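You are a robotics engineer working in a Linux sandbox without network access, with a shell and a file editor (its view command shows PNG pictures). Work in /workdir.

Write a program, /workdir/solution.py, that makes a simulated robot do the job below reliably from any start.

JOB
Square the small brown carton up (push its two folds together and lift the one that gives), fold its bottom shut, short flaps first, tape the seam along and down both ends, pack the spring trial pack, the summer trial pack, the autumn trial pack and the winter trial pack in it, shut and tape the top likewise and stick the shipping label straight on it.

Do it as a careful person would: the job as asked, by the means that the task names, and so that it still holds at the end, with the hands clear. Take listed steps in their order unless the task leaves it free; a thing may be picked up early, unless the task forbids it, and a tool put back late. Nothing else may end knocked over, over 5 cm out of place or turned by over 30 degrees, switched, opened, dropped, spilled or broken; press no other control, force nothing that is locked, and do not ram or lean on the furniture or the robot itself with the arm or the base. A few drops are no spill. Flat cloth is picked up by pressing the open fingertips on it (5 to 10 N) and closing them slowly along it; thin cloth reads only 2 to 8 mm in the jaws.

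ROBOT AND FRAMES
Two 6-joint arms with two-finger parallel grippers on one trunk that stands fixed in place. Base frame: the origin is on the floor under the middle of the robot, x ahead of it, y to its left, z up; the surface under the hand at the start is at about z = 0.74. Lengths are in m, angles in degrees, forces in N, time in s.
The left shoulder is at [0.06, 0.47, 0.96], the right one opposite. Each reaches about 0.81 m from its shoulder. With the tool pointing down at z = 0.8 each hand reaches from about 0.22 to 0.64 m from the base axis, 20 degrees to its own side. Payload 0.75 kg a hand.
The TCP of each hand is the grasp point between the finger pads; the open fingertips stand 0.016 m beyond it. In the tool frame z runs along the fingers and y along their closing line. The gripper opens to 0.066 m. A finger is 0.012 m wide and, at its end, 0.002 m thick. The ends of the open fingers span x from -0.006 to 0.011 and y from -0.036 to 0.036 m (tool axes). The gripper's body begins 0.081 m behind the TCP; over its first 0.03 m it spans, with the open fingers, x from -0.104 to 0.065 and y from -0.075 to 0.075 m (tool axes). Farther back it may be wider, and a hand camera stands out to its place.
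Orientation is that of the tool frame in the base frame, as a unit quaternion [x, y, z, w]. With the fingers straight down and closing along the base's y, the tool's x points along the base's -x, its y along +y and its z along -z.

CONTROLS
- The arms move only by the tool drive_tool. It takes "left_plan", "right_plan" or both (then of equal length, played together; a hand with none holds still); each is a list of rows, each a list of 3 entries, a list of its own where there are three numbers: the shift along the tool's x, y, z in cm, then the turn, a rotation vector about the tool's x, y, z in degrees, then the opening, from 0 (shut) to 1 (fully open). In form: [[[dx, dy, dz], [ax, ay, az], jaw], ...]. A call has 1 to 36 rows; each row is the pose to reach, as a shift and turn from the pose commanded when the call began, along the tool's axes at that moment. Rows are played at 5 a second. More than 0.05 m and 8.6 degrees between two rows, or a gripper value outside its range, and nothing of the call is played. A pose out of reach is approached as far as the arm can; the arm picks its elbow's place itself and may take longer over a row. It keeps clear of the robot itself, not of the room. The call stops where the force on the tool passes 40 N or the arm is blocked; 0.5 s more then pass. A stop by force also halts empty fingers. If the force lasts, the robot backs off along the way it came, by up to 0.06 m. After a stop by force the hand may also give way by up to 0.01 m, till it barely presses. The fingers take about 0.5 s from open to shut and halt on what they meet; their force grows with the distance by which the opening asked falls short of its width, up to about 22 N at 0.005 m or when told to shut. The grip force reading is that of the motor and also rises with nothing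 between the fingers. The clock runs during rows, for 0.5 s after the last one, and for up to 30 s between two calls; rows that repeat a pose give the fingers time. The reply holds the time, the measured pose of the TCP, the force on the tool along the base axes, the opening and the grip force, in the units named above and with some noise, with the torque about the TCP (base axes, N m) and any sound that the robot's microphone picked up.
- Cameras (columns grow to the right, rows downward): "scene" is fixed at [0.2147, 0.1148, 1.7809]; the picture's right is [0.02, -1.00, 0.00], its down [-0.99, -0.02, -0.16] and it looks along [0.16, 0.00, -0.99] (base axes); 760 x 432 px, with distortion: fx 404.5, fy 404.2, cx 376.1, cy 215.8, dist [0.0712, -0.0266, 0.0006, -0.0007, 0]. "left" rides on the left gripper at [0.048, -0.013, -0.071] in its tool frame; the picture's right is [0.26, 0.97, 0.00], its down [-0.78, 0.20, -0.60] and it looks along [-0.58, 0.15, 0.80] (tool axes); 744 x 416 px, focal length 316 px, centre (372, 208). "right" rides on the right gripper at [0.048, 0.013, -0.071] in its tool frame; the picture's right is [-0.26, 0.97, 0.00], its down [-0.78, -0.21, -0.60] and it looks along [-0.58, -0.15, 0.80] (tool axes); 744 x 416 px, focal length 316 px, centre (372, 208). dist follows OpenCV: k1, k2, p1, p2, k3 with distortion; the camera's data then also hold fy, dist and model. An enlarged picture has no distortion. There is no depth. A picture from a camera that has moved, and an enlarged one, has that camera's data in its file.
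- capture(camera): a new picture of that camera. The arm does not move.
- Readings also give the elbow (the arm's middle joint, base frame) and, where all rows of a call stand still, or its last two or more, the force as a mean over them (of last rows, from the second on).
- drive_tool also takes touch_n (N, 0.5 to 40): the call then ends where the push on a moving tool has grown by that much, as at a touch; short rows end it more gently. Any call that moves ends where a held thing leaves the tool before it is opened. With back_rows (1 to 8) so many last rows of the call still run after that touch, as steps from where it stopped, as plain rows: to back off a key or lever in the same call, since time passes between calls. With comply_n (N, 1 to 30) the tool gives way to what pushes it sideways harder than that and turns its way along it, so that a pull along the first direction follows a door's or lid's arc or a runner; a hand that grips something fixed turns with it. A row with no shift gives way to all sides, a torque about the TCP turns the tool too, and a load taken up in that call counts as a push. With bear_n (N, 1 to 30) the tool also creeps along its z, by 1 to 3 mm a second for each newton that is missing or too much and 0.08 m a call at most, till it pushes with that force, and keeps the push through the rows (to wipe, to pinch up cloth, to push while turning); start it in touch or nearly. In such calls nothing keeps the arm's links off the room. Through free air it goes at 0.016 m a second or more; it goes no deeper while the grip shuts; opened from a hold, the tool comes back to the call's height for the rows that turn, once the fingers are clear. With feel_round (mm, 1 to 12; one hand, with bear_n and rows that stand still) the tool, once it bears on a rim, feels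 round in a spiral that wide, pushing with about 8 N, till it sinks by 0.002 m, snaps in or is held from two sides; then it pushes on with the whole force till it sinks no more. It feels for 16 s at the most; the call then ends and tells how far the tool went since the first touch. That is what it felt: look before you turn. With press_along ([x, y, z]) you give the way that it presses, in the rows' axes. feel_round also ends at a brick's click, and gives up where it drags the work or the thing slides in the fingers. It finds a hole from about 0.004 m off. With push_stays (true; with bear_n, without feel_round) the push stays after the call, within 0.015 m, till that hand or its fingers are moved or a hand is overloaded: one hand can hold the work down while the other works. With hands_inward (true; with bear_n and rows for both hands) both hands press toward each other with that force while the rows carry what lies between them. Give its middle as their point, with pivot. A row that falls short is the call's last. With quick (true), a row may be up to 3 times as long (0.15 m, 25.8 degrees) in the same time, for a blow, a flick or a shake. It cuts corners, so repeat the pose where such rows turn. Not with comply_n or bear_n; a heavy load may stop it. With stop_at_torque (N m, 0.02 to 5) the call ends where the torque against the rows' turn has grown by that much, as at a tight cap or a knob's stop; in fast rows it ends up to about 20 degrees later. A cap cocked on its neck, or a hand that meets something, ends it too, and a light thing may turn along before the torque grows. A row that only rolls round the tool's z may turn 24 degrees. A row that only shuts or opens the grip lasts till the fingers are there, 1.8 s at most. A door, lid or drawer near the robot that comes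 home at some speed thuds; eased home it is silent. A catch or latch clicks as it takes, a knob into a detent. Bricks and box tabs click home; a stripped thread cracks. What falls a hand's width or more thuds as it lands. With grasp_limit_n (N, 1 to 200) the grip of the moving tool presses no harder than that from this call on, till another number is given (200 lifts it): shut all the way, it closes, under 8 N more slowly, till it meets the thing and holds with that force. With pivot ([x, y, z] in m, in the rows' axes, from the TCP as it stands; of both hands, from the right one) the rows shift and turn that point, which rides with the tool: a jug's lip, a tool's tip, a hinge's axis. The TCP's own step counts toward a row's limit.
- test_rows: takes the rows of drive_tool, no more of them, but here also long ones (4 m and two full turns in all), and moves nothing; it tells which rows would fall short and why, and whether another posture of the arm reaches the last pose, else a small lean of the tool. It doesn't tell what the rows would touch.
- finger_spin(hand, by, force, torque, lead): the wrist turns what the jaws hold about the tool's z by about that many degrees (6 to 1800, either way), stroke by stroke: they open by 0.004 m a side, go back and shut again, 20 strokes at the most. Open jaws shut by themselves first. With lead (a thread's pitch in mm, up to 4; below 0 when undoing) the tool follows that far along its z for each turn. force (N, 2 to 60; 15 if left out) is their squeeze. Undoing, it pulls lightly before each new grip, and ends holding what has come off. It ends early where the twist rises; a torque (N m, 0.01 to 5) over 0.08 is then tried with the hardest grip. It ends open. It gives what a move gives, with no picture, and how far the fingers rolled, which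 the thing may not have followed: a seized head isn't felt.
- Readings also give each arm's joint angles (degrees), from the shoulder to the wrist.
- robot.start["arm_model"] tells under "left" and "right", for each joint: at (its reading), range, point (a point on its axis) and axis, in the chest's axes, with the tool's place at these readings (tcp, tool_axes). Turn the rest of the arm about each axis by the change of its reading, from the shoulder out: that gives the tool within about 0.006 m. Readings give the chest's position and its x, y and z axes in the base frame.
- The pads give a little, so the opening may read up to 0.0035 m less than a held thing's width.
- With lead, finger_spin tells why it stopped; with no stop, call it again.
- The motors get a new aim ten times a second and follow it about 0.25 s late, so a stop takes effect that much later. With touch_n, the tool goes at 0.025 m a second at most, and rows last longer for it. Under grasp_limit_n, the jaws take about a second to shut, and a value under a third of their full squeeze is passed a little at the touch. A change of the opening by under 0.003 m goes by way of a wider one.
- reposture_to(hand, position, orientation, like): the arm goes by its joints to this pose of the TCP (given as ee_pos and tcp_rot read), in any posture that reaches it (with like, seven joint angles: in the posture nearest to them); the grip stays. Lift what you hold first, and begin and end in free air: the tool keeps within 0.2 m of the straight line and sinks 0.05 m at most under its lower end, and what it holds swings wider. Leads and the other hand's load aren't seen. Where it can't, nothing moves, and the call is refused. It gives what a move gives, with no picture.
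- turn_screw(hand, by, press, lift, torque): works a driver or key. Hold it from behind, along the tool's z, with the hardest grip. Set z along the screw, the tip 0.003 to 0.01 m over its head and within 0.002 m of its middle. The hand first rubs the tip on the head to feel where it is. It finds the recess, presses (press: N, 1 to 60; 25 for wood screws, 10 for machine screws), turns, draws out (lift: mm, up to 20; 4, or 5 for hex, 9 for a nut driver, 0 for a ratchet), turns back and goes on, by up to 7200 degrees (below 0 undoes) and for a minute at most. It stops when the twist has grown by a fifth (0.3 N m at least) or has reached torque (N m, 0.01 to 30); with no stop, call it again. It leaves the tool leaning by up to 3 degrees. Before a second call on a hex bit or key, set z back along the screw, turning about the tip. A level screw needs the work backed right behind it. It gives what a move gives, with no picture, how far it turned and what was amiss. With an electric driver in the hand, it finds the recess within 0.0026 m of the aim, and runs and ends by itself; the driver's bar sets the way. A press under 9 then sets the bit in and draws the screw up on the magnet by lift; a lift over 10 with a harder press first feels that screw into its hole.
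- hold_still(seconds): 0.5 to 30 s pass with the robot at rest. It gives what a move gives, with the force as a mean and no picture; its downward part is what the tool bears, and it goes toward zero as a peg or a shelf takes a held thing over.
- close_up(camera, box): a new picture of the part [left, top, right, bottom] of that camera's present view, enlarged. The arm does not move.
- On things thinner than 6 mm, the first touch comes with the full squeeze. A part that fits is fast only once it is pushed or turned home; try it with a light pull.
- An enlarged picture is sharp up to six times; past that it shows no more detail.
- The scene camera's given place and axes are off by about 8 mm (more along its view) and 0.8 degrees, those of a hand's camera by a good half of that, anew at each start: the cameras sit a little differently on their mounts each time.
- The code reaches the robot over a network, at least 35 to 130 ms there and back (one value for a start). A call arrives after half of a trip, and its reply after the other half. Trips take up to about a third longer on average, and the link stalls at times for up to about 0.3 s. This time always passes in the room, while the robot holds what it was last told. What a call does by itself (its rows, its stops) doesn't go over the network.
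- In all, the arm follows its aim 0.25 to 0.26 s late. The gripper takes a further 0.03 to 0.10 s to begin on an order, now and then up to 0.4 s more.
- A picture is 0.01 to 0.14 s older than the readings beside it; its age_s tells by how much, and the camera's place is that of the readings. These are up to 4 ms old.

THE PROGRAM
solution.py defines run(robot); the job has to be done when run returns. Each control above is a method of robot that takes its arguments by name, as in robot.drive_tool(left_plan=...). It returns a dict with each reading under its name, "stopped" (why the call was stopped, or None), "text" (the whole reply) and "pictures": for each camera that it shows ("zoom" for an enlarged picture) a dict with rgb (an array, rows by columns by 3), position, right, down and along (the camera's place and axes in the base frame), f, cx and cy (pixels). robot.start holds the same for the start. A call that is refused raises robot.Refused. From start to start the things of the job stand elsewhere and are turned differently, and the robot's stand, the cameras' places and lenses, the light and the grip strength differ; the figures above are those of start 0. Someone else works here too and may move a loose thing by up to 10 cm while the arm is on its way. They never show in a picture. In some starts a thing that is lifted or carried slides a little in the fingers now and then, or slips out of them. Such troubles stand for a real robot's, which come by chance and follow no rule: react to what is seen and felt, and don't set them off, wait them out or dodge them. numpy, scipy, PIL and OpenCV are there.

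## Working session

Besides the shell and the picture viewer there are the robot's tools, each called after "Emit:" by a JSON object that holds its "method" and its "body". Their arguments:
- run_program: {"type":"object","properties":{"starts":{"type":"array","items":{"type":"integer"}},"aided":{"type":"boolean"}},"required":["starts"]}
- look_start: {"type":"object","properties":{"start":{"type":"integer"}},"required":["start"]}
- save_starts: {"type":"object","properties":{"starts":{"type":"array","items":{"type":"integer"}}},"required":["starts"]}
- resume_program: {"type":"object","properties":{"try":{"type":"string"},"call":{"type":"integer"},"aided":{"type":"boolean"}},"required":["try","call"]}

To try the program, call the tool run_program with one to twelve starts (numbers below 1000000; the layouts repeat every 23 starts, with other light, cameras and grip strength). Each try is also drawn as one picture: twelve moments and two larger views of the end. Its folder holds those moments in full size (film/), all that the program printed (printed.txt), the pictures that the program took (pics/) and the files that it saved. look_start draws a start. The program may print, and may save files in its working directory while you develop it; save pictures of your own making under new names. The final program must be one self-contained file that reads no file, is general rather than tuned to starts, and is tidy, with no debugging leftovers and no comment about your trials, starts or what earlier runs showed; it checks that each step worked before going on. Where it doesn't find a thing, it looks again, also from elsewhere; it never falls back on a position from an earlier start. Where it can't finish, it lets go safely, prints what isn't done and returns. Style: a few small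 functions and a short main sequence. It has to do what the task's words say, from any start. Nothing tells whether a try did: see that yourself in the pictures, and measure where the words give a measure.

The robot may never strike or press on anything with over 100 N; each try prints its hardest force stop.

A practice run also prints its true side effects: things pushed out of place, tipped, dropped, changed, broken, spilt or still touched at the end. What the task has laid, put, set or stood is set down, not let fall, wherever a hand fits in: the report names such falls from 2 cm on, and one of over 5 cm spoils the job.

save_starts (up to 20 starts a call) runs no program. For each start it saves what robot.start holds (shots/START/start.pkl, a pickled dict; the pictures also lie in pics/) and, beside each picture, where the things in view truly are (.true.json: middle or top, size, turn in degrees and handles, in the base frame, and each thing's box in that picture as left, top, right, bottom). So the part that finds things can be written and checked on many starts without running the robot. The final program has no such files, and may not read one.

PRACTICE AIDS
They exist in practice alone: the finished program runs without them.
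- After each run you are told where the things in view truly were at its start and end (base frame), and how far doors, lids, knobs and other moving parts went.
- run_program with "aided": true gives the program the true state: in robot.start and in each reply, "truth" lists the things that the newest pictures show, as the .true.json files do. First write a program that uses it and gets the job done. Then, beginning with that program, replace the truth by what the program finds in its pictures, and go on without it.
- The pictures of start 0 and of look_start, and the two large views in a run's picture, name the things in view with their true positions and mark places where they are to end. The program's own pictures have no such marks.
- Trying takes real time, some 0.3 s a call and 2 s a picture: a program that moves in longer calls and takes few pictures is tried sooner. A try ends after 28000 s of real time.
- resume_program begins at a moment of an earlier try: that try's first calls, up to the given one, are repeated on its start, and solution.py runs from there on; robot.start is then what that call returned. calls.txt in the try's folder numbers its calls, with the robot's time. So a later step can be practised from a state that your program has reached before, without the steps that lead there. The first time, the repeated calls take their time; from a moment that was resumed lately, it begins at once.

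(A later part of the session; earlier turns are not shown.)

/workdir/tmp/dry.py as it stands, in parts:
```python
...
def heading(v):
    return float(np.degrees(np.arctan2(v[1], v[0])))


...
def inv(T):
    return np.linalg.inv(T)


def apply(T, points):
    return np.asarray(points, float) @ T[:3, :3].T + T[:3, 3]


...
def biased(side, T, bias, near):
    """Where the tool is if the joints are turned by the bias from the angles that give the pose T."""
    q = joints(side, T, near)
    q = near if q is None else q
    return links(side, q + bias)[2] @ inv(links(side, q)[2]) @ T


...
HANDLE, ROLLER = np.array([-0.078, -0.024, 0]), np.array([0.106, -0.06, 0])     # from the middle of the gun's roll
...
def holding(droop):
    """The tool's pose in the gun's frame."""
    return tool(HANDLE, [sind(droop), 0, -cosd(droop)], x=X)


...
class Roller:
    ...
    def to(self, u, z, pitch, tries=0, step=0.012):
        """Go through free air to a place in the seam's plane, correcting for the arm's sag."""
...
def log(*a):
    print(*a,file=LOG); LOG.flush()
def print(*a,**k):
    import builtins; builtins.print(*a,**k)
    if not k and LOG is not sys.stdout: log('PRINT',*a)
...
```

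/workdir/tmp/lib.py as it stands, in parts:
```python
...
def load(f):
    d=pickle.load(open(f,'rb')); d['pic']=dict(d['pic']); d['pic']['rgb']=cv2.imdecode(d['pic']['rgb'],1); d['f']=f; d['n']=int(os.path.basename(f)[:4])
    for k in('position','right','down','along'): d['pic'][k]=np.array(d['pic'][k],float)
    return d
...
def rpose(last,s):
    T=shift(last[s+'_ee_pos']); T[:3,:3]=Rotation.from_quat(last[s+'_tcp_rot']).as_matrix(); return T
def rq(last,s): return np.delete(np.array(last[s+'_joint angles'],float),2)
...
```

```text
truly, at the start (base frame, m): spring trial pack middle [0.301, 0.263, 0.76], turned -143.0 degrees; small brown carton inside top [0.284, -0.083, 0.818], turned -71.0 degrees; summer trial pack middle [0.337, 0.142, 0.76], turned 25.0 degrees; autumn trial pack middle [0.481, 0.297, 0.76], turned -169.0 degrees; winter trial pack middle [0.476, 0.159, 0.76], turned -125.0 degrees; shipping label middle [0.625, 0.184, 0.815], turned -80.0 degrees; small brown carton left wall middle [0.315, -0.035, 0.748], turned to 2.0 degrees (shut 90.0, open 0.0); small brown carton left top flap middle [0.395, -0.008, 0.748], turned to 0.0 degrees (shut 90.0, open 0.0); small brown carton front top flap middle [0.41, -0.04, 0.742], turned to 0.0 degrees (shut 90.0, open 0.0); small brown carton left bottom flap middle [0.235, -0.063, 0.748], turned to 0.0 degrees (shut 90.0, open 0.0); small brown carton front bottom flap middle [0.242, -0.097, 0.742], turned to 0.0 degrees (shut 90.0, open 0.0); small brown carton back wall middle [0.375, -0.21, 0.751], turned to 178.0 degrees (shut 90.0, open 0.0); small brown carton back top flap middle [0.459, -0.182, 0.751], turned to 0.0 degrees (shut 90.0, open 0.0); small brown carton back bottom flap middle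 [0.291, -0.239, 0.751], turned to 0.0 degrees (shut 90.0, open 0.0); leaflet middle [0.744, -0.125, 0.873], turned -76.0 degrees
truly, at the end (base frame, m): small brown carton middle [0.444, -0.088, 0.792], turned -44.0 degrees; winter trial pack middle [0.361, -0.091, 0.807], turned -135.0 degrees; shipping label middle [0.418, -0.128, 0.845], turned -133.0 degrees; small brown carton back top flap middle [0.365, -0.173, 0.843], turned to 90.1 degrees (shut 90.0, open 0.0); small brown carton back wall middle [0.339, -0.201, 0.792], turned to 90.8 degrees (shut 90.0, open 0.0); red tape gun middle [0.469, -0.476, 0.769], turned 15.0 degrees; small brown carton right top flap middle [0.444, -0.196, 0.839], turned to 89.9 degrees (shut 90.0, open 0.0); small brown carton right wall middle [0.472, -0.222, 0.792], turned to 89.2 degrees (shut 90.0, open 0.0); small brown carton left top flap middle [0.339, -0.093, 0.839], turned to 89.9 degrees (shut 90.0, open 0.0); small brown carton front top flap middle [0.417, -0.116, 0.843], turned to 90.3 degrees (shut 90.0, open 0.0); small brown carton left wall middle [0.311, -0.067, 0.792], turned to 89.2 degrees (shut 90.0, open 0.0)
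truly, parts that move: small brown carton left wall turns from 90 (shut) to 0 (open) degrees: 2 at the start, 2 to 135 on the way, 89.2 at the end; small brown carton left top flap turns from 90 (shut) to 0 (open) degrees: 0 at the start, 0 to 98.1 on the way, 89.9 at the end; small brown carton front top flap turns from 90 (shut) to 0 (open) degrees: 0 at the start, -47 to 90.3 on the way, 90.3 at the end; small brown carton left bottom flap turns from 90 (shut) to 0 (open) degrees: 0 at the start, -5.5 to 105.1 on the way, 89.7 at the end; small brown carton front bottom flap turns from 90 (shut) to 0 (open) degrees: 0 at the start, 0 to 90.3 on the way, 90 at the end; small brown carton back wall turns from 90 (shut) to 0 (open) degrees: 178 at the start, 45 to 178 on the way, 90.8 at the end; small brown carton back top flap turns from 90 (shut) to 0 (open) degrees: 0 at the start, -4.7 to 90.3 on the way, 90.1 at the end; small brown carton back bottom flap turns from 90 (shut) to 0 (open) degrees: 0 at the start, -0.9 to 90.3 on the way, 90 at the end
stick label: stopped in row 10 (right hand): the force on the tool passed its limit at 40 N (the readings are from after the stop); the commanded pose is now the measured one
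stick label: a pose is out of reach
stick label: a pose is out of reach

start 236: the program ran to its end; ended at 836 s after 479 calls; force stops 0; side effects: none; picture: runs/095_start236/film.png
truly, at the start (base frame, m): small brown carton middle [0.386, -0.087, 0.742], turned -74.0 degrees; spring trial pack middle [0.427, 0.173, 0.76], turned -177.0 degrees; small brown carton inside top [0.343, -0.099, 0.818], turned -74.0 degrees; summer trial pack middle [0.408, 0.336, 0.76], turned 13.0 degrees; autumn trial pack middle [0.638, 0.081, 0.76], turned 27.0 degrees; winter trial pack middle [0.313, 0.117, 0.76], turned -51.0 degrees; shipping label middle [0.603, 0.214, 0.815], turned -80.0 degrees; small brown carton left wall middle [0.376, -0.053, 0.748], turned to 2.0 degrees (shut 90.0, open 0.0); small brown carton left bottom flap middle [0.294, -0.077, 0.748], turned to 0.0 degrees (shut 90.0, open 0.0); small brown carton front bottom flap middle [0.301, -0.112, 0.742], turned to 0.0 degrees (shut 90.0, open 0.0); small brown carton left top flap middle [0.457, -0.029, 0.748], turned to 0.0 degrees (shut 90.0, open 0.0); small brown carton front top flap middle [0.471, -0.062, 0.742], turned to 0.0 degrees (shut 90.0, open 0.0); small brown carton back wall middle [0.428, -0.23, 0.751], turned to 178.0 degrees (shut 90.0, open 0.0); small brown carton back bottom flap middle [0.343, -0.255, 0.751], turned to 0.0 degrees (shut 90.0, open 0.0); small brown carton back top flap middle [0.513, -0.205, 0.751], turned to 0.0 degrees (shut 90.0, open 0.0); label feeder middle [0.628, 0.219, 0.777], turned -80.0 degrees
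truly, at the end (base frame, m): small brown carton middle [0.427, 0.053, 0.792], turned -81.0 degrees; spring trial pack middle [0.288, 0.341, 0.76], turned -120.0 degrees; small brown carton inside top [0.351, 0.042, 0.748], turned -81.0 degrees; summer trial pack middle [0.408, 0.336, 0.76], turned 13.0 degrees; autumn trial pack middle [0.509, 0.402, 0.76], turned 119.0 degrees; winter trial pack middle [0.326, 0.44, 0.76], turned 90.0 degrees; shipping label middle [0.603, 0.214, 0.815], turned -80.0 degrees; small brown carton left top flap middle [0.334, 0.149, 0.877], turned to 0.9 degrees (shut 90.0, open 0.0); red tape gun middle [0.457, -0.408, 0.769], turned 24.0 degrees; small brown carton left wall middle [0.334, 0.149, 0.792], turned to 87.9 degrees (shut 90.0, open 0.0); small brown carton right top flap middle [0.369, -0.072, 0.877], turned to -0.0 degrees (shut 90.0, open 0.0); small brown carton back top flap middle [0.275, 0.024, 0.881], turned to -1.3 degrees (shut 90.0, open 0.0); small brown carton left bottom flap middle [0.341, 0.112, 0.745], turned to 89.7 degrees (shut 90.0, open 0.0); small brown carton front top flap middle [0.428, 0.054, 0.881], turned to -1.3 degrees (shut 90.0, open 0.0); small brown carton right wall middle [0.369, -0.072, 0.792], turned to 87.9 degrees (shut 90.0, open 0.0)
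truly, parts that move: small brown carton left wall turns from 90 (shut) to 0 (open) degrees: 2 at the start, 2 to 135 on the way, 87.9 at the end; small brown carton left bottom flap turns from 90 (shut) to 0 (open) degrees: 0 at the start, -5.4 to 105.3 on the way, 89.7 at the end; small brown carton front bottom flap turns from 90 (shut) to 0 (open) degrees: 0 at the start, 0 to 90.3 on the way, 90 at the end; small brown carton left top flap turns from 90 (shut) to 0 (open) degrees: 0 at the start, 0 to 5.1 on the way, 0.9 at the end; small brown carton front top flap turns from 90 (shut) to 0 (open) degrees: 0 at the start, -13.2 to 6.1 on the way, -1.3 at the end; small brown carton back wall turns from 90 (shut) to 0 (open) degrees: 178 at the start, 45 to 178 on the way, 92.1 at the end; small brown carton back bottom flap turns from 90 (shut) to 0 (open) degrees: 0 at the start, 0 to 90.3 on the way, 90 at the end; small brown carton back top flap turns from 90 (shut) to 0 (open) degrees: 0 at the start, -10.3 to 6.7 on the way, -1.3 at the end
tape seam: the tape does not stick
spread flap: the long flap has not stayed open
spread flap: the long flap has not stayed open
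spread flap: the long flap has not stayed open

start 237: the program ran to its end; ended at 1284 s after 771 calls; force stops 0; side effects: none; picture: runs/095_start237/film.png
truly, at the start (base frame, m): small brown carton middle [0.468, -0.067, 0.742], turned -105.0 degrees; spring trial pack middle [0.311, 0.347, 0.76], turned 128.0 degrees; small brown carton inside top [0.425, -0.056, 0.818], turned -105.0 degrees; summer trial pack middle [0.331, 0.203, 0.76], turned -8.0 degrees; autumn trial pack middle [0.447, 0.322, 0.76], turned 62.0 degrees; winter trial pack middle [0.427, 0.15, 0.76], turned 38.0 degrees; shipping label middle [0.555, 0.23, 0.815], turned -90.0 degrees; label feeder middle [0.581, 0.23, 0.777], turned -90.0 degrees; small brown carton front bottom flap middle [0.382, -0.044, 0.742], turned to 0.0 degrees (shut 90.0, open 0.0); small brown carton left bottom flap middle [0.394, -0.011, 0.748], turned to 0.0 degrees (shut 90.0, open 0.0); small brown carton back bottom flap middle [0.344, -0.189, 0.751], turned to 0.0 degrees (shut 90.0, open 0.0); small brown carton left wall middle [0.477, -0.033, 0.748], turned to 2.0 degrees (shut 90.0, open 0.0); small brown carton back wall middle [0.43, -0.212, 0.751], turned to 178.0 degrees (shut 90.0, open 0.0); small brown carton left top flap middle [0.559, -0.054, 0.748], turned to 0.0 degrees (shut 90.0, open 0.0); small brown carton front top flap middle [0.554, -0.089, 0.742], turned to 0.0 degrees (shut 90.0, open 0.0); small brown carton back top flap middle [0.516, -0.234, 0.751], turned to 0.0 degrees (shut 90.0, open 0.0)
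truly, at the end (base frame, m): small brown carton middle [0.444, -0.056, 0.792], turned -45.0 degrees; winter trial pack middle [0.36, -0.069, 0.807], turned 42.0 degrees; shipping label middle [0.555, 0.23, 0.815], turned -90.0 degrees; red tape gun middle [0.393, -0.485, 0.769], turned 1.0 degrees; small brown carton back top flap middle [0.364, -0.139, 0.843], turned to 89.9 degrees (shut 90.0, open 0.0); small brown carton back wall middle [0.337, -0.166, 0.792], turned to 90.8 degrees (shut 90.0, open 0.0); small brown carton right top flap middle [0.442, -0.163, 0.839], turned to 89.7 degrees (shut 90.0, open 0.0); small brown carton right wall middle [0.47, -0.19, 0.792], turned to 89.2 degrees (shut 90.0, open 0.0); small brown carton front top flap middle [0.417, -0.083, 0.843], turned to 90.0 degrees (shut 90.0, open 0.0); small brown carton left top flap middle [0.339, -0.058, 0.839], turned to 89.7 degrees (shut 90.0, open 0.0)
truly, parts that move: small brown carton front bottom flap turns from 90 (shut) to 0 (open) degrees: 0 at the start, 0 to 90.3 on the way, 90 at the end; small brown carton left bottom flap turns from 90 (shut) to 0 (open) degrees: 0 at the start, -7 to 105 on the way, 89.7 at the end; small brown carton back bottom flap turns from 90 (shut) to 0 (open) degrees: 0 at the start, -0.6 to 90.3 on the way, 90 at the end; small brown carton left wall turns from 90 (shut) to 0 (open) degrees: 2 at the start, 2 to 135 on the way, 89.2 at the end; small brown carton back wall turns from 90 (shut) to 0 (open) degrees: 178 at the start, 45 to 178 on the way, 90.8 at the end; small brown carton left top flap turns from 90 (shut) to 0 (open) degrees: 0 at the start, 0 to 98.1 on the way, 89.7 at the end; small brown carton front top flap turns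 from 90 (shut) to 0 (open) degrees: 0 at the start, -54.5 to 90.2 on the way, 90 at the end; small brown carton back top flap turns from 90 (shut) to 0 (open) degrees: 0 at the start, -4.5 to 90.3 on the way, 89.9 at the end
fold flaps: the far long flap is not between the fingers
tape seam: the tape does not stick
tape seam: the tape does not stick
tape seam: the tape gun has slipped out of the fingers

start 239: the program ran to its end; ended at 693 s after 371 calls; force stops 1, the hardest at 40 N; side effects: none; picture: runs/095_start239/film.png
truly, at the start (base frame, m): spring trial pack middle [0.322, 0.327, 0.76], turned 33.0 degrees; small brown carton inside top [0.291, -0.086, 0.818], turned -77.0 degrees; summer trial pack middle [0.318, 0.205, 0.76], turned 76.0 degrees; autumn trial pack middle [0.445, 0.356, 0.76], turned 1.0 degrees; winter trial pack middle [0.443, 0.155, 0.76], turned -104.0 degrees; shipping label middle [0.588, 0.224, 0.815], turned -79.0 degrees; small brown carton left wall middle [0.327, -0.042, 0.748], turned to 2.0 degrees (shut 90.0, open 0.0); small brown carton left bottom flap middle [0.244, -0.061, 0.748], turned to 0.0 degrees (shut 90.0, open 0.0); small brown carton front bottom flap middle [0.248, -0.096, 0.742], turned to 0.0 degrees (shut 90.0, open 0.0); small brown carton left top flap middle [0.409, -0.022, 0.748], turned to 0.0 degrees (shut 90.0, open 0.0); small brown carton front top flap middle [0.421, -0.055, 0.742], turned to 0.0 degrees (shut 90.0, open 0.0); small brown carton back wall middle [0.37, -0.221, 0.751], turned to 178.0 degrees (shut 90.0, open 0.0); small brown carton back bottom flap middle [0.283, -0.242, 0.751], turned to 0.0 degrees (shut 90.0, open 0.0); small brown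 carton back top flap middle [0.456, -0.201, 0.751], turned to 0.0 degrees (shut 90.0, open 0.0); small brown carton right wall middle [0.378, -0.256, 0.744], turned to 2.0 degrees (shut 90.0, open 0.0); small brown carton right bottom flap middle [0.295, -0.275, 0.744], turned to -0.0 degrees (shut 90.0, open 0.0)
truly, at the end (base frame, m): small brown carton middle [0.291, -0.151, 0.866], turned -54.0 degrees; spring trial pack middle [0.322, 0.327, 0.76], turned 33.0 degrees; summer trial pack middle [0.555, 0.417, 0.76], turned 89.0 degrees; autumn trial pack middle [0.445, 0.356, 0.76], turned 1.0 degrees; winter trial pack middle [0.357, 0.418, 0.76], turned -90.0 degrees; shipping label middle [0.588, 0.224, 0.815], turned -79.0 degrees
truly, parts that move: small brown carton left wall turns from 90 (shut) to 0 (open) degrees: 2 at the start, 2 to 135 on the way, 89.4 at the end; small brown carton left bottom flap turns from 90 (shut) to 0 (open) degrees: 0 at the start, -7 to 105.1 on the way, 87.5 at the end; small brown carton front bottom flap turns from 90 (shut) to 0 (open) degrees: 0 at the start, -1.5 to 90.3 on the way, 52.2 at the end; small brown carton left top flap turns from 90 (shut) to 0 (open) degrees: 0 at the start, 0 to 1.5 on the way, 0.9 at the end; small brown carton front top flap turns from 90 (shut) to 0 (open) degrees: 0 at the start, -2.5 to 6.7 on the way, 1.2 at the end; small brown carton back wall turns from 90 (shut) to 0 (open) degrees: 178 at the start, 45 to 178 on the way, 90.7 at the end; small brown carton back bottom flap turns from 90 (shut) to 0 (open) degrees: 0 at the start, -1.5 to 90.3 on the way, 52 at the end; small brown carton back top flap turns from 90 (shut) to 0 (open) degrees: 0 at the start, -4.5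 to 0 on the way, -2.6 at the end
tape seam: stopped in row 3 (right hand): the force on the tool passed its limit at 40 N (the readings are from after the stop); the commanded pose is now the measured one
tape seam: the tape gun is not seen
tape seam: the tape gun is not seen

start 240: the program ran to its end; ended at 464 s after 258 calls; force stops 0; side effects: none; picture: runs/095_start240/film.png
truly, at the start (base frame, m): spring trial pack middle [0.246, 0.255, 0.76], turned -58.0 degrees; small brown carton inside top [0.272, -0.116, 0.818], turned -56.0 degrees; summer trial pack middle [0.389, 0.41, 0.76], turned -66.0 degrees; autumn trial pack middle [0.405, 0.235, 0.76], turned -62.0 degrees; winter trial pack middle [0.312, 0.11, 0.76], turned -147.0 degrees; shipping label middle [0.526, 0.193, 0.815], turned -108.0 degrees; small brown carton left top flap middle [0.36, -0.015, 0.748], turned to 0.0 degrees (shut 90.0, open 0.0); small brown carton front top flap middle [0.383, -0.042, 0.742], turned to 0.0 degrees (shut 90.0, open 0.0); small brown carton left wall middle [0.289, -0.062, 0.748], turned to 2.0 degrees (shut 90.0, open 0.0); label feeder middle [0.551, 0.185, 0.777], turned -108.0 degrees; small brown carton left bottom flap middle [0.218, -0.109, 0.748], turned to 0.0 degrees (shut 90.0, open 0.0); small brown carton front bottom flap middle [0.235, -0.14, 0.742], turned to 0.0 degrees (shut 90.0, open 0.0); small brown carton back top flap middle [0.466, -0.167, 0.751], turned to 0.0 degrees (shut 90.0, open 0.0); small brown carton back wall middle [0.392, -0.216, 0.751], turned to 178.0 degrees (shut 90.0, open 0.0); small brown carton back bottom flap middle [0.318, -0.265, 0.751], turned to 0.0 degrees (shut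 90.0, open 0.0)
truly, at the end (base frame, m): small brown carton middle [0.314, -0.032, 0.866], turned -90.0 degrees; spring trial pack middle [0.246, 0.255, 0.76], turned -58.0 degrees; small brown carton inside top [0.391, -0.032, 0.911], turned -90.0 degrees; summer trial pack middle [0.389, 0.41, 0.76], turned -66.0 degrees; autumn trial pack middle [0.405, 0.235, 0.76], turned -62.0 degrees; winter trial pack middle [0.534, 0.41, 0.76], turned -91.0 degrees; shipping label middle [0.526, 0.193, 0.815], turned -108.0 degrees; red tape gun middle [0.429, -0.422, 0.769], turned 23.0 degrees; small brown carton right wall middle [0.391, -0.144, 0.866], turned to 89.8 degrees (shut 90.0, open 0.0); small brown carton right bottom flap middle [0.391, -0.106, 0.916], turned to 86.5 degrees (shut 90.0, open 0.0); small brown carton left wall middle [0.391, 0.079, 0.866], turned to 89.8 degrees (shut 90.0, open 0.0); small brown carton right top flap middle [0.391, -0.144, 0.782], turned to -0.0 degrees (shut 90.0, open 0.0); small brown carton front bottom flap middle [0.337, -0.032, 0.948], turned to 36.6 degrees (shut 90.0, open 0.0); small brown carton left bottom flap middle [0.391, 0.041, 0.916], turned to 86.2 degrees (shut 90.0, open 0.0); small brown carton left top flap middle [0.391, 0.079, 0.782], turned to 1.0 degrees (shut 90.0, open 0.0); small brown carton back bottom flap middle [0.441, -0.033, 0.945], turned to 44.1 degrees (shut 90.0, open 0.0)
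truly, parts that move: small brown carton left top flap turns from 90 (shut) to 0 (open) degrees: 0 at the start, 0 to 9.1 on the way, 1 at the end; small brown carton front top flap turns from 90 (shut) to 0 (open) degrees: 0 at the start, -8.8 to 0.7 on the way, -7.7 at the end; small brown carton left wall turns from 90 (shut) to 0 (open) degrees: 2 at the start, 2 to 135 on the way, 89.8 at the end; small brown carton left bottom flap turns from 90 (shut) to 0 (open) degrees: 0 at the start, -6.7 to 106.5 on the way, 86.2 at the end; small brown carton front bottom flap turns from 90 (shut) to 0 (open) degrees: 0 at the start, -1 to 71.1 on the way, 36.6 at the end; small brown carton back top flap turns from 90 (shut) to 0 (open) degrees: 0 at the start, 0 to 0 on the way, 0 at the end; small brown carton back wall turns from 90 (shut) to 0 (open) degrees: 178 at the start, 45 to 178 on the way, 90.2 at the end; small brown carton back bottom flap turns from 90 (shut) to 0 (open) degrees: 0 at the start, -1.5 to 84 on the way, 44.1 at the end
fold flaps: the flaps have not stayed folded
fold flaps: the flaps have not stayed folded
fold flaps: the flaps have not stayed folded

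start 241: the program ran to its end; ended at 1240 s after 739 calls; force stops 0; side effects: none; picture: runs/095_start241/film.png
truly, at the start (base frame, m): small brown carton middle [0.387, -0.12, 0.742], turned -88.0 degrees; spring trial pack middle [0.31, 0.357, 0.76], turned -109.0 degrees; small brown carton inside top [0.343, -0.122, 0.818], turned -88.0 degrees; summer trial pack middle [0.29, 0.193, 0.76], turned 73.0 degrees; autumn trial pack middle [0.442, 0.344, 0.76], turned 149.0 degrees; winter trial pack middle [0.438, 0.142, 0.76], turned 128.0 degrees; shipping label middle [0.575, 0.172, 0.815], turned -97.0 degrees; small brown carton left bottom flap middle [0.301, -0.088, 0.748], turned to 0.0 degrees (shut 90.0, open 0.0); small brown carton left wall middle [0.386, -0.085, 0.748], turned to 2.0 degrees (shut 90.0, open 0.0); small brown carton front bottom flap middle [0.298, -0.123, 0.742], turned to 0.0 degrees (shut 90.0, open 0.0); label feeder middle [0.601, 0.168, 0.777], turned -97.0 degrees; small brown carton left top flap middle [0.471, -0.083, 0.748], turned to 0.0 degrees (shut 90.0, open 0.0); small brown carton front top flap middle [0.476, -0.118, 0.742], turned to 0.0 degrees (shut 90.0, open 0.0); small brown carton back bottom flap middle [0.303, -0.273, 0.751], turned to 0.0 degrees (shut 90.0, open 0.0); small brown carton back wall middle [0.392, -0.27, 0.751], turned to 178.0 degrees (shut 90.0, open 0.0); small brown carton back top flap middle [0.48, -0.267, 0.751], turned to 0.0 degrees (shut 90.0, open 0.0)
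truly, at the end (base frame, m): small brown carton middle [0.432, -0.063, 0.792], turned -44.0 degrees; winter trial pack middle [0.348, -0.068, 0.807], turned 46.0 degrees; shipping label middle [0.575, 0.172, 0.815], turned -97.0 degrees; small brown carton back top flap middle [0.353, -0.148, 0.843], turned to 90.0 degrees (shut 90.0, open 0.0); small brown carton back wall middle [0.326, -0.175, 0.792], turned to 90.5 degrees (shut 90.0, open 0.0); small brown carton right top flap middle [0.432, -0.17, 0.839], turned to 89.7 degrees (shut 90.0, open 0.0); red tape gun middle [0.474, -0.619, 0.767], turned 155.0 degrees; small brown carton right wall middle [0.46, -0.197, 0.792], turned to 89.5 degrees (shut 90.0, open 0.0); small brown carton front top flap middle [0.406, -0.091, 0.843], turned to 90.0 degrees (shut 90.0, open 0.0); small brown carton left top flap middle [0.326, -0.068, 0.839], turned to 89.7 degrees (shut 90.0, open 0.0)
truly, parts that move: small brown carton left bottom flap turns from 90 (shut) to 0 (open) degrees: 0 at the start, -4.7 to 105.1 on the way, 89.7 at the end; small brown carton left wall turns from 90 (shut) to 0 (open) degrees: 2 at the start, 2 to 135 on the way, 89.5 at the end; small brown carton front bottom flap turns from 90 (shut) to 0 (open) degrees: 0 at the start, 0 to 90.3 on the way, 90 at the end; small brown carton left top flap turns from 90 (shut) to 0 (open) degrees: 0 at the start, 0 to 98 on the way, 89.7 at the end; small brown carton front top flap turns from 90 (shut) to 0 (open) degrees: 0 at the start, -39.2 to 90.3 on the way, 90 at the end; small brown carton back bottom flap turns from 90 (shut) to 0 (open) degrees: 0 at the start, -1.3 to 90.3 on the way, 90 at the end; small brown carton back wall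 turns from 90 (shut) to 0 (open) degrees: 178 at the start, 45 to 178 on the way, 90.5 at the end; small brown carton back top flap turns from 90 (shut) to 0 (open) degrees: 0 at the start, -4.7 to 90.3 on the way, 90 at the end
tape seam: a pose is out of reach
tape seam: the tape does not stick
tape seam: the tape does not stick
tape seam: the tape gun has slipped out of the fingers

start 245: the program ran to its end; ended at 553 s after 309 calls; force stops 0; side effects: none; picture: runs/095_start245/film.png
truly, at the start (base frame, m): small brown carton middle [0.459, -0.066, 0.742], turned -104.0 degrees; spring trial pack middle [0.283, 0.343, 0.76], turned -18.0 degrees; small brown carton inside top [0.416, -0.055, 0.818], turned -104.0 degrees; summer trial pack middle [0.338, 0.151, 0.76], turned -15.0 degrees; autumn trial pack middle [0.476, 0.328, 0.76], turned -133.0 degrees; winter trial pack middle [0.464, 0.158, 0.76], turned -41.0 degrees; shipping label middle [0.617, 0.159, 0.815], turned -76.0 degrees; small brown carton left bottom flap middle [0.385, -0.011, 0.748], turned to 0.0 degrees (shut 90.0, open 0.0); small brown carton front bottom flap middle [0.373, -0.044, 0.742], turned to 0.0 degrees (shut 90.0, open 0.0); small brown carton left wall middle [0.468, -0.032, 0.748], turned to 2.0 degrees (shut 90.0, open 0.0); small brown carton back bottom flap middle [0.336, -0.189, 0.751], turned to 0.0 degrees (shut 90.0, open 0.0); small brown carton back wall middle [0.422, -0.211, 0.751], turned to 178.0 degrees (shut 90.0, open 0.0); small brown carton left top flap middle [0.55, -0.053, 0.748], turned to 0.0 degrees (shut 90.0, open 0.0); small brown carton front top flap middle [0.545, -0.088, 0.742], turned to 0.0 degrees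 (shut 90.0, open 0.0); small brown carton back top flap middle [0.508, -0.233, 0.751], turned to 0.0 degrees (shut 90.0, open 0.0); label feeder middle [0.642, 0.165, 0.777], turned -76.0 degrees
truly, at the end (base frame, m): small brown carton middle [0.286, -0.152, 0.866], turned -48.0 degrees; spring trial pack middle [0.283, 0.343, 0.76], turned -18.0 degrees; small brown carton inside top [0.343, -0.101, 0.911], turned -48.0 degrees; summer trial pack middle [0.378, 0.278, 0.76], turned 60.0 degrees; autumn trial pack middle [0.476, 0.328, 0.76], turned -133.0 degrees; winter trial pack middle [0.562, 0.419, 0.76], turned -90.0 degrees; shipping label middle [0.617, 0.159, 0.815], turned -76.0 degrees; red tape gun middle [0.407, -0.504, 0.769], turned 21.0 degrees; small brown carton right wall middle [0.42, -0.186, 0.866], turned to 87.5 degrees (shut 90.0, open 0.0); small brown carton front bottom flap middle [0.309, -0.132, 0.94], turned to 52.9 degrees (shut 90.0, open 0.0); small brown carton right bottom flap middle [0.396, -0.157, 0.914], turned to 88.7 degrees (shut 90.0, open 0.0)
truly, parts that move: small brown carton left bottom flap turns from 90 (shut) to 0 (open) degrees: 0 at the start, -6.5 to 104.7 on the way, 88.7 at the end; small brown carton front bottom flap turns from 90 (shut) to 0 (open) degrees: 0 at the start, 0 to 90.3 on the way, 52.9 at the end; small brown carton left wall turns from 90 (shut) to 0 (open) degrees: 2 at the start, 2 to 135 on the way, 87.5 at the end; small brown carton back bottom flap turns from 90 (shut) to 0 (open) degrees: 0 at the start, 0 to 90.3 on the way, 52.5 at the end; small brown carton back wall turns from 90 (shut) to 0 (open) degrees: 178 at the start, 45 to 178 on the way, 92.5 at the end;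 small brown carton left top flap turns from 90 (shut) to 0 (open) degrees: 0 at the start, 0 to 1.5 on the way, 0.9 at the end; small brown carton front top flap turns from 90 (shut) to 0 (open) degrees: 0 at the start, -1.4 to 7.1 on the way, 1.2 at the end; small brown carton back top flap turns from 90 (shut) to 0 (open) degrees: 0 at the start, -4.4 to 1 on the way, 0.2 at the end
tape seam: the long flaps are not pressed flat
tape seam: the long flaps are not pressed flat
tape seam: the long flaps are not pressed flat

start 247: the program ran to its end; ended at 791 s after 479 calls; force stops 0; side effects: none; picture: runs/095_start247/film.png
truly, at the start (base frame, m): small brown carton middle [0.45, -0.045, 0.742], turned -90.0 degrees; spring trial pack middle [0.491, 0.368, 0.76], turned -33.0 degrees; small brown carton inside top [0.405, -0.045, 0.818], turned -90.0 degrees; summer trial pack middle [0.389, 0.096, 0.76], turned 90.0 degrees; autumn trial pack middle [0.331, 0.26, 0.76], turned -12.0 degrees; winter trial pack middle [0.502, 0.12, 0.76], turned -88.0 degrees; shipping label middle [0.605, 0.23, 0.815], turned -90.0 degrees; small brown carton left bottom flap middle [0.365, -0.01, 0.748], turned to 0.0 degrees (shut 90.0, open 0.0); small brown carton front bottom flap middle [0.361, -0.045, 0.742], turned to 0.0 degrees (shut 90.0, open 0.0); small brown carton left wall middle [0.45, -0.01, 0.748], turned to 2.0 degrees (shut 90.0, open 0.0); small brown carton back bottom flap middle [0.361, -0.195, 0.751], turned to 0.0 degrees (shut 90.0, open 0.0); small brown carton back wall middle [0.45, -0.195, 0.751], turned to 178.0 degrees (shut 90.0, open 0.0); small brown carton left top flap middle [0.535, -0.01, 0.748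], turned to 0.0 degrees (shut 90.0, open 0.0); small brown carton front top flap middle [0.539, -0.045, 0.742], turned to 0.0 degrees (shut 90.0, open 0.0); label feeder middle [0.631, 0.23, 0.777], turned -90.0 degrees; small brown carton back top flap middle [0.539, -0.195, 0.751], turned to 0.0 degrees (shut 90.0, open 0.0)
truly, at the end (base frame, m): small brown carton middle [0.396, 0.042, 0.792], turned -87.0 degrees; spring trial pack middle [0.327, -0.025, 0.767], turned 3.0 degrees; small brown carton inside top [0.32, 0.037, 0.748], turned -87.0 degrees; summer trial pack middle [0.322, 0.091, 0.767], turned 3.0 degrees; autumn trial pack middle [0.331, 0.26, 0.76], turned -12.0 degrees; winter trial pack middle [0.374, 0.399, 0.76], turned -61.0 degrees; shipping label middle [0.605, 0.23, 0.815], turned -90.0 degrees; small brown carton left top flap middle [0.313, 0.145, 0.877], turned to 1.0 degrees (shut 90.0, open 0.0); red tape gun middle [0.469, -0.464, 0.769], turned 14.0 degrees; small brown carton left wall middle [0.313, 0.146, 0.792], turned to 87.4 degrees (shut 90.0, open 0.0); small brown carton right top flap middle [0.326, -0.078, 0.877], turned to 0.0 degrees (shut 90.0, open 0.0); small brown carton back top flap middle [0.242, 0.026, 0.881], turned to -1.4 degrees (shut 90.0, open 0.0); small brown carton right wall middle [0.326, -0.078, 0.792], turned to 87.4 degrees (shut 90.0, open 0.0); small brown carton left bottom flap middle [0.317, 0.108, 0.745], turned to 89.7 degrees (shut 90.0, open 0.0); small brown carton front top flap middle [0.412, 0.043, 0.878], turned to -24.2 degrees (shut 90.0, open 0.0)
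truly, parts that move: small brown carton left bottom flap turns from 90 (shut) to 0 (open) degrees: 0 at the start, -7.8 to 104.8 on the way, 89.7 at the end; small brown carton front bottom flap turns from 90 (shut) to 0 (open) degrees: 0 at the start, 0 to 90.3 on the way, 90 at the end; small brown carton left wall turns from 90 (shut) to 0 (open) degrees: 2 at the start, 2 to 135 on the way, 87.4 at the end; small brown carton back bottom flap turns from 90 (shut) to 0 (open) degrees: 0 at the start, 0 to 90.3 on the way, 90 at the end; small brown carton back wall turns from 90 (shut) to 0 (open) degrees: 178 at the start, 45 to 178 on the way, 92.6 at the end; small brown carton left top flap turns from 90 (shut) to 0 (open) degrees: 0 at the start, 0 to 4.5 on the way, 1 at the end; small brown carton front top flap turns from 90 (shut) to 0 (open) degrees: 0 at the start, -52.5 to 5 on the way, -24.2 at the end; small brown carton back top flap turns from 90 (shut) to 0 (open) degrees: 0 at the start, -3.9 to 0.8 on the way, -1.4 at the end
set aside: the summer pack has slipped out of the fingers
pack: a finger has come down on the autumn pack
pack: a finger has come down on the autumn pack
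pack: a finger has come down on the autumn pack

start 252: the program ran to its end; ended at 541 s after 293 calls; force stops 0; side effects: none; picture: runs/095_start252/film.png
truly, at the start (base frame, m): small brown carton middle [0.493, -0.029, 0.742], turned -99.0 degrees; spring trial pack middle [0.377, 0.303, 0.76], turned 144.0 degrees; small brown carton inside top [0.449, -0.022, 0.818], turned -99.0 degrees; summer trial pack middle [0.446, 0.153, 0.76], turned -72.0 degrees; autumn trial pack middle [0.476, 0.305, 0.76], turned 175.0 degrees; winter trial pack middle [0.621, 0.15, 0.76], turned -7.0 degrees; shipping label middle [0.575, 0.302, 0.815], turned -111.0 degrees; small brown carton front bottom flap middle [0.405, -0.014, 0.742], turned to 0.0 degrees (shut 90.0, open 0.0); small brown carton left bottom flap middle [0.415, 0.02, 0.748], turned to 0.0 degrees (shut 90.0, open 0.0); small brown carton back bottom flap middle [0.381, -0.162, 0.751], turned to 0.0 degrees (shut 90.0, open 0.0); label feeder middle [0.6, 0.293, 0.777], turned -111.0 degrees; small brown carton left wall middle [0.499, 0.006, 0.748], turned to 2.0 degrees (shut 90.0, open 0.0); small brown carton back wall middle [0.468, -0.177, 0.751], turned to 178.0 degrees (shut 90.0, open 0.0); small brown carton left top flap middle [0.582, -0.008, 0.748], turned to 0.0 degrees (shut 90.0, open 0.0); small brown carton front top flap middle [0.581, -0.044, 0.742], turned to 0.0 degrees (shut 90.0, open 0.0); small brown carton back top flap middle [0.556, -0.192, 0.751], turned to 0.0 degrees (shut 90.0, open 0.0)
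truly, at the end (base frame, m): small brown carton middle [0.349, -0.214, 0.866], turned -20.0 degrees; spring trial pack middle [0.377, 0.303, 0.76], turned 144.0 degrees; small brown carton inside top [0.376, -0.142, 0.911], turned -20.0 degrees; summer trial pack middle [0.46, 0.421, 0.76], turned -90.0 degrees; autumn trial pack middle [0.476, 0.305, 0.76], turned 175.0 degrees; winter trial pack middle [0.342, 0.425, 0.76], turned 179.0 degrees; shipping label middle [0.575, 0.302, 0.815], turned -111.0 degrees; small brown carton front bottom flap middle [0.36, -0.185, 0.94], turned to 52.6 degrees (shut 90.0, open 0.0); small brown carton left bottom flap middle [0.309, -0.119, 0.914], turned to 88.7 degrees (shut 90.0, open 0.0); small brown carton right bottom flap middle [0.448, -0.167, 0.914], turned to 88.7 degrees (shut 90.0, open 0.0); small brown carton front top flap middle [0.35, -0.213, 0.778], turned to 1.7 degrees (shut 90.0, open 0.0); small brown carton left wall middle [0.273, -0.104, 0.866], turned to 87.7 degrees (shut 90.0, open 0.0); small brown carton back bottom flap middle [0.397, -0.1, 0.94], turned to 52.8 degrees (shut 90.0, open 0.0); small brown carton right wall middle [0.483, -0.181, 0.866], turned to 87.7 degrees (shut 90.0, open 0.0); small brown carton left top flap middle [0.274, -0.104, 0.782], turned to 1.2 degrees (shut 90.0, open 0.0); small brown carton back wall middle [0.408, -0.072, 0.866], turned to 92.3 degrees (shut 90.0, open 0.0)
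truly, parts that move: small brown carton front bottom flap turns from 90 (shut) to 0 (open) degrees: 0 at the start, 0 to 90.3 on the way, 52.6 at the end; small brown carton left bottom flap turns from 90 (shut) to 0 (open) degrees: 0 at the start, -8.8 to 105.3 on the way, 88.7 at the end; small brown carton back bottom flap turns from 90 (shut) to 0 (open) degrees: 0 at the start, 0 to 90.3 on the way, 52.8 at the end; small brown carton left wall turns from 90 (shut) to 0 (open) degrees: 2 at the start, 2 to 135 on the way, 87.7 at the end; small brown carton back wall turns from 90 (shut) to 0 (open) degrees: 178 at the start, 45 to 178 on the way, 92.3 at the end; small brown carton left top flap turns from 90 (shut) to 0 (open) degrees: 0 at the start, 0 to 1.7 on the way, 1.2 at the end; small brown carton front top flap turns from 90 (shut) to 0 (open) degrees: 0 at the start, -2.4 to 5.2 on the way, 1.7 at the end; small brown carton back top flap turns from 90 (shut) to 0 (open) degrees: 0 at the start, -4.6 to 1.4 on the way, -1.2 at the end
tape seam: the long flaps are not pressed flat
tape seam: a pose is out of reach
tape seam: a pose is out of reach
```

```bash
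cd /workdir; cat > tmp/taping.sh <<'E'
#!/bin/bash
# compact view of the taping steps of a run
for f in runs/$1/log.txt; do echo "#### $f"; awk '/^== .*taping/{p=1} /^== /&&!/taping/{p=0} p' $f | grep -vE "^  (box|stays|gun )|pressed|heard: snap$" | sed -E 's/ +#[0-9]+ want \[ ?(-?[0-9]+) 0 (-?[0-9]+)\] err \[([^]]*)\].*RIP ([0-9]+)/@\4:\1,\2/; s/ +#[0-9]+ read \[([^]]*)\].*RIP ([0-9]+)/@\2:to(\1)/' | awk '/^@/{printf "%s ",$0; n=1; next} {if(n)print ""; n=0; print substr($0,1,170)}'; done
E
chmod +x tmp/taping.sh; tmp/taping.sh "095_start23[24567]"
```

```text
#### runs/095_start232/log.txt
== 8 taping the bottom call 215 t 390.9
    grasp [ 0.0064  0.001  -0.0006] 0.022
  held_gun #252 moved [0. 2. 6.] [-0.  -0.8  0.5] err [ 4.  2. -1.] m0.90 0.7s
@1:125,-32 @2:125,-11 
PRINT tape seam: the tape does not stick
    grasp [ 0.008   0.0011 -0.0004] 0.0219
  held_gun #326 moved [ 1.  6. 10.] [-0.  -2.5  1.7] err [ 5.  1. -4.] m0.88 0.6s
@1:125,-54 @2:125,-32 @3:125,-11 @1:100,14 @2:80,14 @3:71,14 @4:51,14 @5:32,14 @6:12,14 
    half #355 0.355 -0.135 -43 [89, 90, 90, 90] [ 2 -3 16] [2 0 4] roller [0.005 0.001 0.011] phi -8 read [ 0.01  -0.     0.014]
@7:-2,14 @8:-23,14 @9:-44,14 @10:-54,14 @11:-75,14 @12:-96,14 
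    round #370 0.354 -0.135 -43 [89, 90, 90, 90] [-1 -1 16] [-1  0 -2] roller [-0.144  0.002 -0.017] phi -58 read [-0.142  0.001 -0.008]
@1:-125,-12 @2:-125,-40 @3:-125,-28 
    down #381 0.359 -0.139 -42 [89, 90, 90, 90] [ 0 -1 16] [-4  5 -8] roller [-0.126  0.01  -0.032] phi -50 read [-0.102  0.002 -0.007]
  tape #########################################
== 16 taping the top call 540 t 931.1
    grasp [0.0075 0.0003 0.0002] 0.0219
  held_gun #580 moved [1. 5. 8.] [-0.  -1.8  1.7] err [ 5. -0. -3.] m0.88 0.6s
@1:125,-54 @2:125,-43 
  #586 drive_tool:  | heard: snap, rip
@1:125,-32 @2:125,-11 @3:125,0 @1:100,14 @2:71,14 @3:61,14 @4:41,14 @5:22,14 
    half #610 0.370 -0.127 -44 [90, 90, 90, 90] [-2  2 17] [1 0 3] roller [ 0.001 -0.001  0.011] phi -7 read [ 0.011 -0.002  0.014]
@6:8,14 @7:-13,14 @8:-33,14 @9:-54,14 @10:-75,14 @11:-85,14 @12:-85,14 
    round #630 0.370 -0.127 -44 [90, 90, 90, 90] [ 0  1 16] [ 0  1 -2] roller [-0.145  0.005 -0.037] phi -54 read [-0.14 -0.   -0.01]
@1:-125,-12 
  #634 drive_tool:  | heard: snap, rip
@1:-125,-40 @2:-125,-58 
  #639 drive_tool:  | heard: rip, snap
@0:-125,-38 
  #640 drive_tool:  | heard: rip, snap, rip
@1:-125,-28 @2:-125,-8 @3:-125,-26 
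    down #648 0.378 -0.134 -42 [90, 90, 90, 90] [ 0 -1 16] [-7  6 -1] roller [-0.13  -0.008 -0.029] phi -45 read [-0.098  0.     0.01 ]
  tape #########################################
#### runs/095_start234/log.txt
== 8 taping the bottom call 210 t 394.2
    grasp [-0.0049  0.0065 -0.0008] 0.0217
  held_gun #251 moved [-0. -2.  4.] [ 0.  -0.  -0.6] err [ 2. -2.  6.] m0.92 0.5s
@1:125,-32 @2:125,-22 @3:125,0 @1:100,14 @2:80,14 @3:61,14 @4:51,14 @5:32,14 @6:12,14 
    half #280 0.375 -0.128 -35 [90, 90, 90, 90] [ 1 -1 16] [2 1 3] roller [ 0.008 -0.001  0.012] phi -10 read [ 0.007 -0.     0.014]
@7:-13,14 @8:-23,14 @9:-44,14 @10:-65,14 @11:-75,14 @12:-96,14 
    round #296 0.375 -0.128 -35 [90, 90, 90, 90] [ 0  0 17] [ 0  0 -2] roller [-0.144 -0.001 -0.012] phi -61 read [-0.14  -0.001 -0.01 ]
@1:-125,-12 @2:-125,-49 @3:-125,-28 
    down #307 0.377 -0.129 -34 [90, 90, 90, 90] [ 1 -1 18] [-6  5 -8] roller [-0.126 -0.002 -0.032] phi -52 read [-0.103  0.001 -0.011]
  tape #########################################
#### runs/095_start235/log.txt
== 8 taping the bottom call 223 t 380.1
    grasp [0.0051 0.0018 0.0008] 0.0215
  held_gun #258 moved [2. 9. 6.] [-0.  -1.7  2.9] err [ 7.  1. -6.] m0.88 0.5s
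@1:125,-54 @2:125,-32 @3:125,-11 @1:100,14 @2:80,14 @3:71,14 @4:51,14 @5:32,14 @6:12,14 
    half #285 0.372 -0.128 -37 [90, 90, 90, 90] [ 0  1 17] [3 2 2] roller [ 0.002 -0.002  0.013] phi -7 read [0.009 0.    0.014]
@7:-2,14 @8:-23,14 @9:-44,14 @10:-54,14 @11:-75,14 @12:-96,14 
    round #301 0.373 -0.126 -37 [90, 90, 90, 90] [-1  1 16] [ 0  2 -2] roller [-0.146 -0.003 -0.019] phi -59 read [-0.143 -0.    -0.012]
@1:-125,-12 @2:-125,-40 @3:-125,-28 
    down #312 0.377 -0.129 -36 [90, 90, 90, 90] [ 0  0 16] [-5  5 -7] roller [-0.127 -0.004 -0.033] phi -49 read [-0.098  0.001 -0.006]
  tape #########################################
== 16 taping the top call 477 t 821.9
    grasp [0.0035 0.0019 0.0004] 0.0215
  held_gun #517 moved [ 1.  6. -8.] [0.1 3.2 1.9] err [ 6. -1. -1.] m0.88 0.5s
@1:125,-54 @2:125,-43 
  #523 drive_tool:  | heard: snap, rip
@1:125,-32 @2:125,-11 @3:125,0 @1:80,14 @2:71,14 @3:51,14 @4:41,14 @5:22,14 
    half #547 0.377 -0.127 -46 [90, 90, 90, 90] [ 1 -1 16] [-1 -2  1] roller [ 0.003 -0.001  0.011] phi -9 read [ 0.01  -0.002  0.014]
@6:-2,14 @7:-13,14 @8:-33,14 @9:-54,14 @10:-75,14 @11:-85,14 @12:-85,14 
    round #567 0.377 -0.127 -46 [90, 90, 90, 90] [ 0  1 17] [ 0 -1 -3] roller [-0.141  0.005 -0.035] phi -56 read [-0.14  -0.    -0.012]
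@1:-125,-12 
  #571 drive_tool:  | heard: snap, rip
@1:-125,-40 @2:-125,-58 
  #577 drive_tool:  | heard: rip, snap, rip
@1:-125,-28 @2:-125,-8 @3:-125,2 
    down #581 0.390 -0.139 -43 [90, 90, 90, 90] [ 0  0 14] [-4  3 -2] roller [-0.111 -0.     0.012] phi -55 read [-0.09   0.001  0.039]
  tape #########################################
#### runs/095_start236/log.txt
== 8 taping the bottom call 225 t 407.5
    grasp [ 0.0009 -0.0014  0.    ] 0.0217
  held_gun #263 moved [ -1.   4. -22.] [0.1 8.  1.3] err [-3. -2.  4.] m0.86 0.8s
@1:125,-32 @2:125,-11 
  LIMIT right -99.0 [ 0.5634 -0.2431  1.1928] [ 18.  24.  37.  23.  89. -32.]
  #290 drive_tool:  | right hand out of reach, approached as far as the arm can: row 6 (row 6: the arm is stretched; short by 0.006 m and 1.0 degrees)
  LIMIT right -99.0 [ 0.5694 -0.2452  1.1729] [ 14.  36.  21.  27.  98. -25.]
PRINT tape seam: the tape does not stick
    grasp [ 0.0018 -0.0015  0.0002] 0.0219
  held_gun #337 moved [ -1.   6. -21.] [0.1 7.9 1.9] err [-0. -2.  2.] m0.88 0.8s
@1:125,-32 @2:125,-11 @3:125,0 @1:80,14 @2:61,14 @3:51,14 @4:32,14 @5:12,14 
    half #369 0.362 -0.126 -41 [90, 90, 90, 90] [ 2 -2 20] [2 2 3] roller [0.007 0.005 0.013] phi -8 read [ 0.008 -0.003  0.014]
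@6:-2,14 @7:-23,14 @8:-44,14 @9:-65,14 @10:-75,14 @11:-96,14 @12:-85,14 
    round #389 0.363 -0.126 -41 [90, 90, 90, 90] [ 1  0 20] [ 0 -6 -4] roller [-0.141  0.009 -0.028] phi -57 read [-0.138 -0.    -0.008]
@1:-125,-12 @2:-125,-40 @3:-125,-28 
    down #400 0.372 -0.132 -39 [90, 90, 90, 90] [ 1  0 19] [-6  5 -9] roller [-0.126  0.01  -0.038] phi -53 read [-0.108 -0.001 -0.015]
  tape #########################################
#### runs/095_start237/log.txt
== 8 taping the bottom call 210 t 381.6
    grasp [-0.009  -0.0007 -0.0001] 0.0216
  held_gun #247 moved [ 0.  5. 14.] [-0.1 -4.2  1.4] err [ 5. -3. -1.] m0.86 0.8s
@1:125,-32 @2:125,-11 @3:125,0 @1:80,14 @2:71,14 @3:51,14 @4:32,14 @5:12,14 
    half #278 0.376 -0.122 -36 [90, 90, 90, 90] [ 2 -2 17] [3 2 4] roller [0.004 0.004 0.013] phi -8 read [0.01  0.    0.014]
@6:-2,14 @7:-23,14 @8:-44,14 @9:-54,14 @10:-75,14 @11:-96,14 @12:-85,14 
    round #298 0.376 -0.121 -36 [90, 90, 90, 90] [ 2  0 18] [ 0  1 -2] roller [-0.141  0.007 -0.03 ] phi -55 read [-0.141 -0.    -0.009]
@1:-125,-12 @1:-125,-28 @2:-125,-8 @3:-125,2 
    down #313 0.387 -0.130 -33 [90, 90, 90, 90] [ 1  0 18] [ 0  4 -5] roller [-0.087 -0.003  0.014] phi -49 read [-0.057  0.001  0.049]
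  tape #########################################
== 16 taping the top call 486 t 854.0
    grasp [-0.0094  0.0005  0.0006] 0.0217
  held_gun #523 moved [ 1.  6. 14.] [-0.1 -3.8  1.7] err [ 7.  1. -2.] m0.91 0.5s
@1:125,-54 @2:125,-43 
  #529 drive_tool:  | heard: snap, rip
@1:125,-32 @2:125,-11 @3:125,0 @1:90,14 @2:71,14 @3:51,14 @4:41,14 @5:22,14 
    half #553 0.382 -0.120 -44 [90, 90, 90, 90] [ 1  0 16] [2 2 5] roller [0.003 0.004 0.011] phi -9 read [ 0.012 -0.001  0.013]
@6:8,14 @7:-13,14 @8:-33,14 @9:-54,14 @10:-75,14 @11:-85,14 @12:-85,14 
    round #573 0.383 -0.120 -44 [90, 90, 90, 90] [ 0  0 16] [ 0 -1 -2] roller [-0.143  0.012 -0.032] phi -54 read [-0.139  0.    -0.011]
  #574 drive_tool:  | heard: rip, snap, rip
@1:-125,-12 @1:-125,-8 @2:-125,-26 
PRINT tape seam: the tape does not stick
    grasp [-0.01   -0.0008  0.0002] 0.0217
  held_gun #644 moved [1. 3. 2.] [-0.  -0.1  1. ] err [ 6. -2. -1.] m0.87 0.5s
@1:125,-54 @2:125,-43 
  #650 drive_tool:  | heard: snap, rip
@1:125,-32 @2:125,-11 @3:125,0 @1:100,14 @2:71,14 @3:61,14 @4:41,14 @5:22,14 
    half #675 0.386 -0.114 -45 [90, 90, 90, 90] [ 4 -2 18] [2 1 5] roller [0.003 0.    0.011] phi -8 read [ 0.012 -0.001  0.014]
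@6:8,14 @7:-13,14 @8:-33,14 @9:-54,14 @10:-75,14 @11:-85,14 @12:-85,14 
    round #695 0.386 -0.114 -45 [90, 90, 90, 90] [ 1 -1 18] [-1  0 -2] roller [-0.142  0.005 -0.031] phi -55 read [-0.139  0.    -0.01 ]
@1:-125,-12 
  #699 drive_tool:  | heard: snap, rip
@1:-125,-40 
  #702 drive_tool:  | heard: rip, snap
@0:-125,-58 @1:-125,-8 @2:-125,-17 
  #714 drive_tool:  | heard: rip, snap
@0:-125,-45 
PRINT tape seam: the tape does not stick
    grasp [-0.0092 -0.0008  0.0007] 0.0217
  #765 drive_tool: stopped in row 8 (right hand): the held thing left the tool; the commanded pose is now the | 
PRINT tape seam: the tape gun has slipped out of the fingers
GAVE UP taping the top the tape gun has slipped out of the fingers
```

```bash
cd /workdir && cat > tmp/h2.py <<'E'
exec(open('/workdir/tmp/lib.py').read())
run,a,b=sys.argv[1],int(sys.argv[2]),int(sys.argv[3])
for n in range(a,b+1):
    d,e,_,_=pickle.load(open('runs/%s/ck/%d.pkl'%(run,n),'rb')); l=d['last']; B=e['standing']
    P=biased('right',rpose(l,'right'),d['bias']['right'],rq(l,'right')); G=inv(B)@P@inv(holding(45))
    print(n,(1000*apply(G,ROLLER)).round(),'phi %.0f'%heading([-G[2,0],-G[0,0]]),(B[:3,:3].T@l['right_ft_force']).round(),'w%.4f'%l['right_gripper_width'],[x[:230] for x in l['text'].split('\n') if 'heard' in x or 'times' in x])
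E
python3 tmp/h2.py 095_start232 254 276
```

```text
254 [141.  -4. -60.] phi 32 [ 5.  4. -5.] w0.0218 []
255 [141.   3. -52.] phi 31 [-3. -3. -6.] w0.0218 []
256 [113.   3. -50.] phi 29 [14.  4. -4.] w0.0232 []
257 [113.   4. -42.] phi 29 [ 9.  0. -8.] w0.0232 []
258 [113.   6. -24.] phi 29 [ 8. -0. -8.] w0.0232 ['heard: rip']
259 [113.   7. -11.] phi 29 [ 8.  0. -7.] w0.0232 []
260 [112.   8.   3.] phi 29 [ 8.  1. -8.] w0.0232 ['heard: rip']
261 [111.   8.  18.] phi 29 [ 9.  1. -3.] w0.0232 []
262 [97. 13. 29.] phi 30 [12.  5.  0.] w0.0231 []
263 [95. 13. 29.] phi 30 [15.  7.  5.] w0.0231 []
264 [99. 12. 25.] phi 31 [15.  5. 12.] w0.0230 []
265 [106.  11.  12.] phi 31 [19.  5. 16.] w0.0216 []
266 [110.   8.   0.] phi 32 [20.  3. 18.] w0.0226 []
267 [ 77.   8. -31.] phi 35 [9. 3. 9.] w0.0240 []
268 [ 77.   8. -31.] phi 35 [8. 5. 8.] w0.0240 []
269 [ 70.   5. -32.] phi 35 [9. 6. 5.] w0.0240 []
270 [ 57.  -2. -28.] phi 35 [ 3.  4. -2.] w0.0239 ['heard: snap']
271 [51.  1. -3.] phi 34 [ 0.  1. -4.] w0.0220 []
272 [54.  5. 18.] phi 33 [-1. -1. -7.] w0.0218 []
273 [55.  7. 36.] phi 33 [-2. -2. -6.] w0.0218 []
274 [54.  6. 44.] phi 33 [-1. -0. -7.] w0.0218 []
275 [54.  7. 59.] phi 33 [-1. -2. -6.] w0.0218 []
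276 [54.  7. 59.] phi 33 [-1. -1. -5.] w0.0218 []
```

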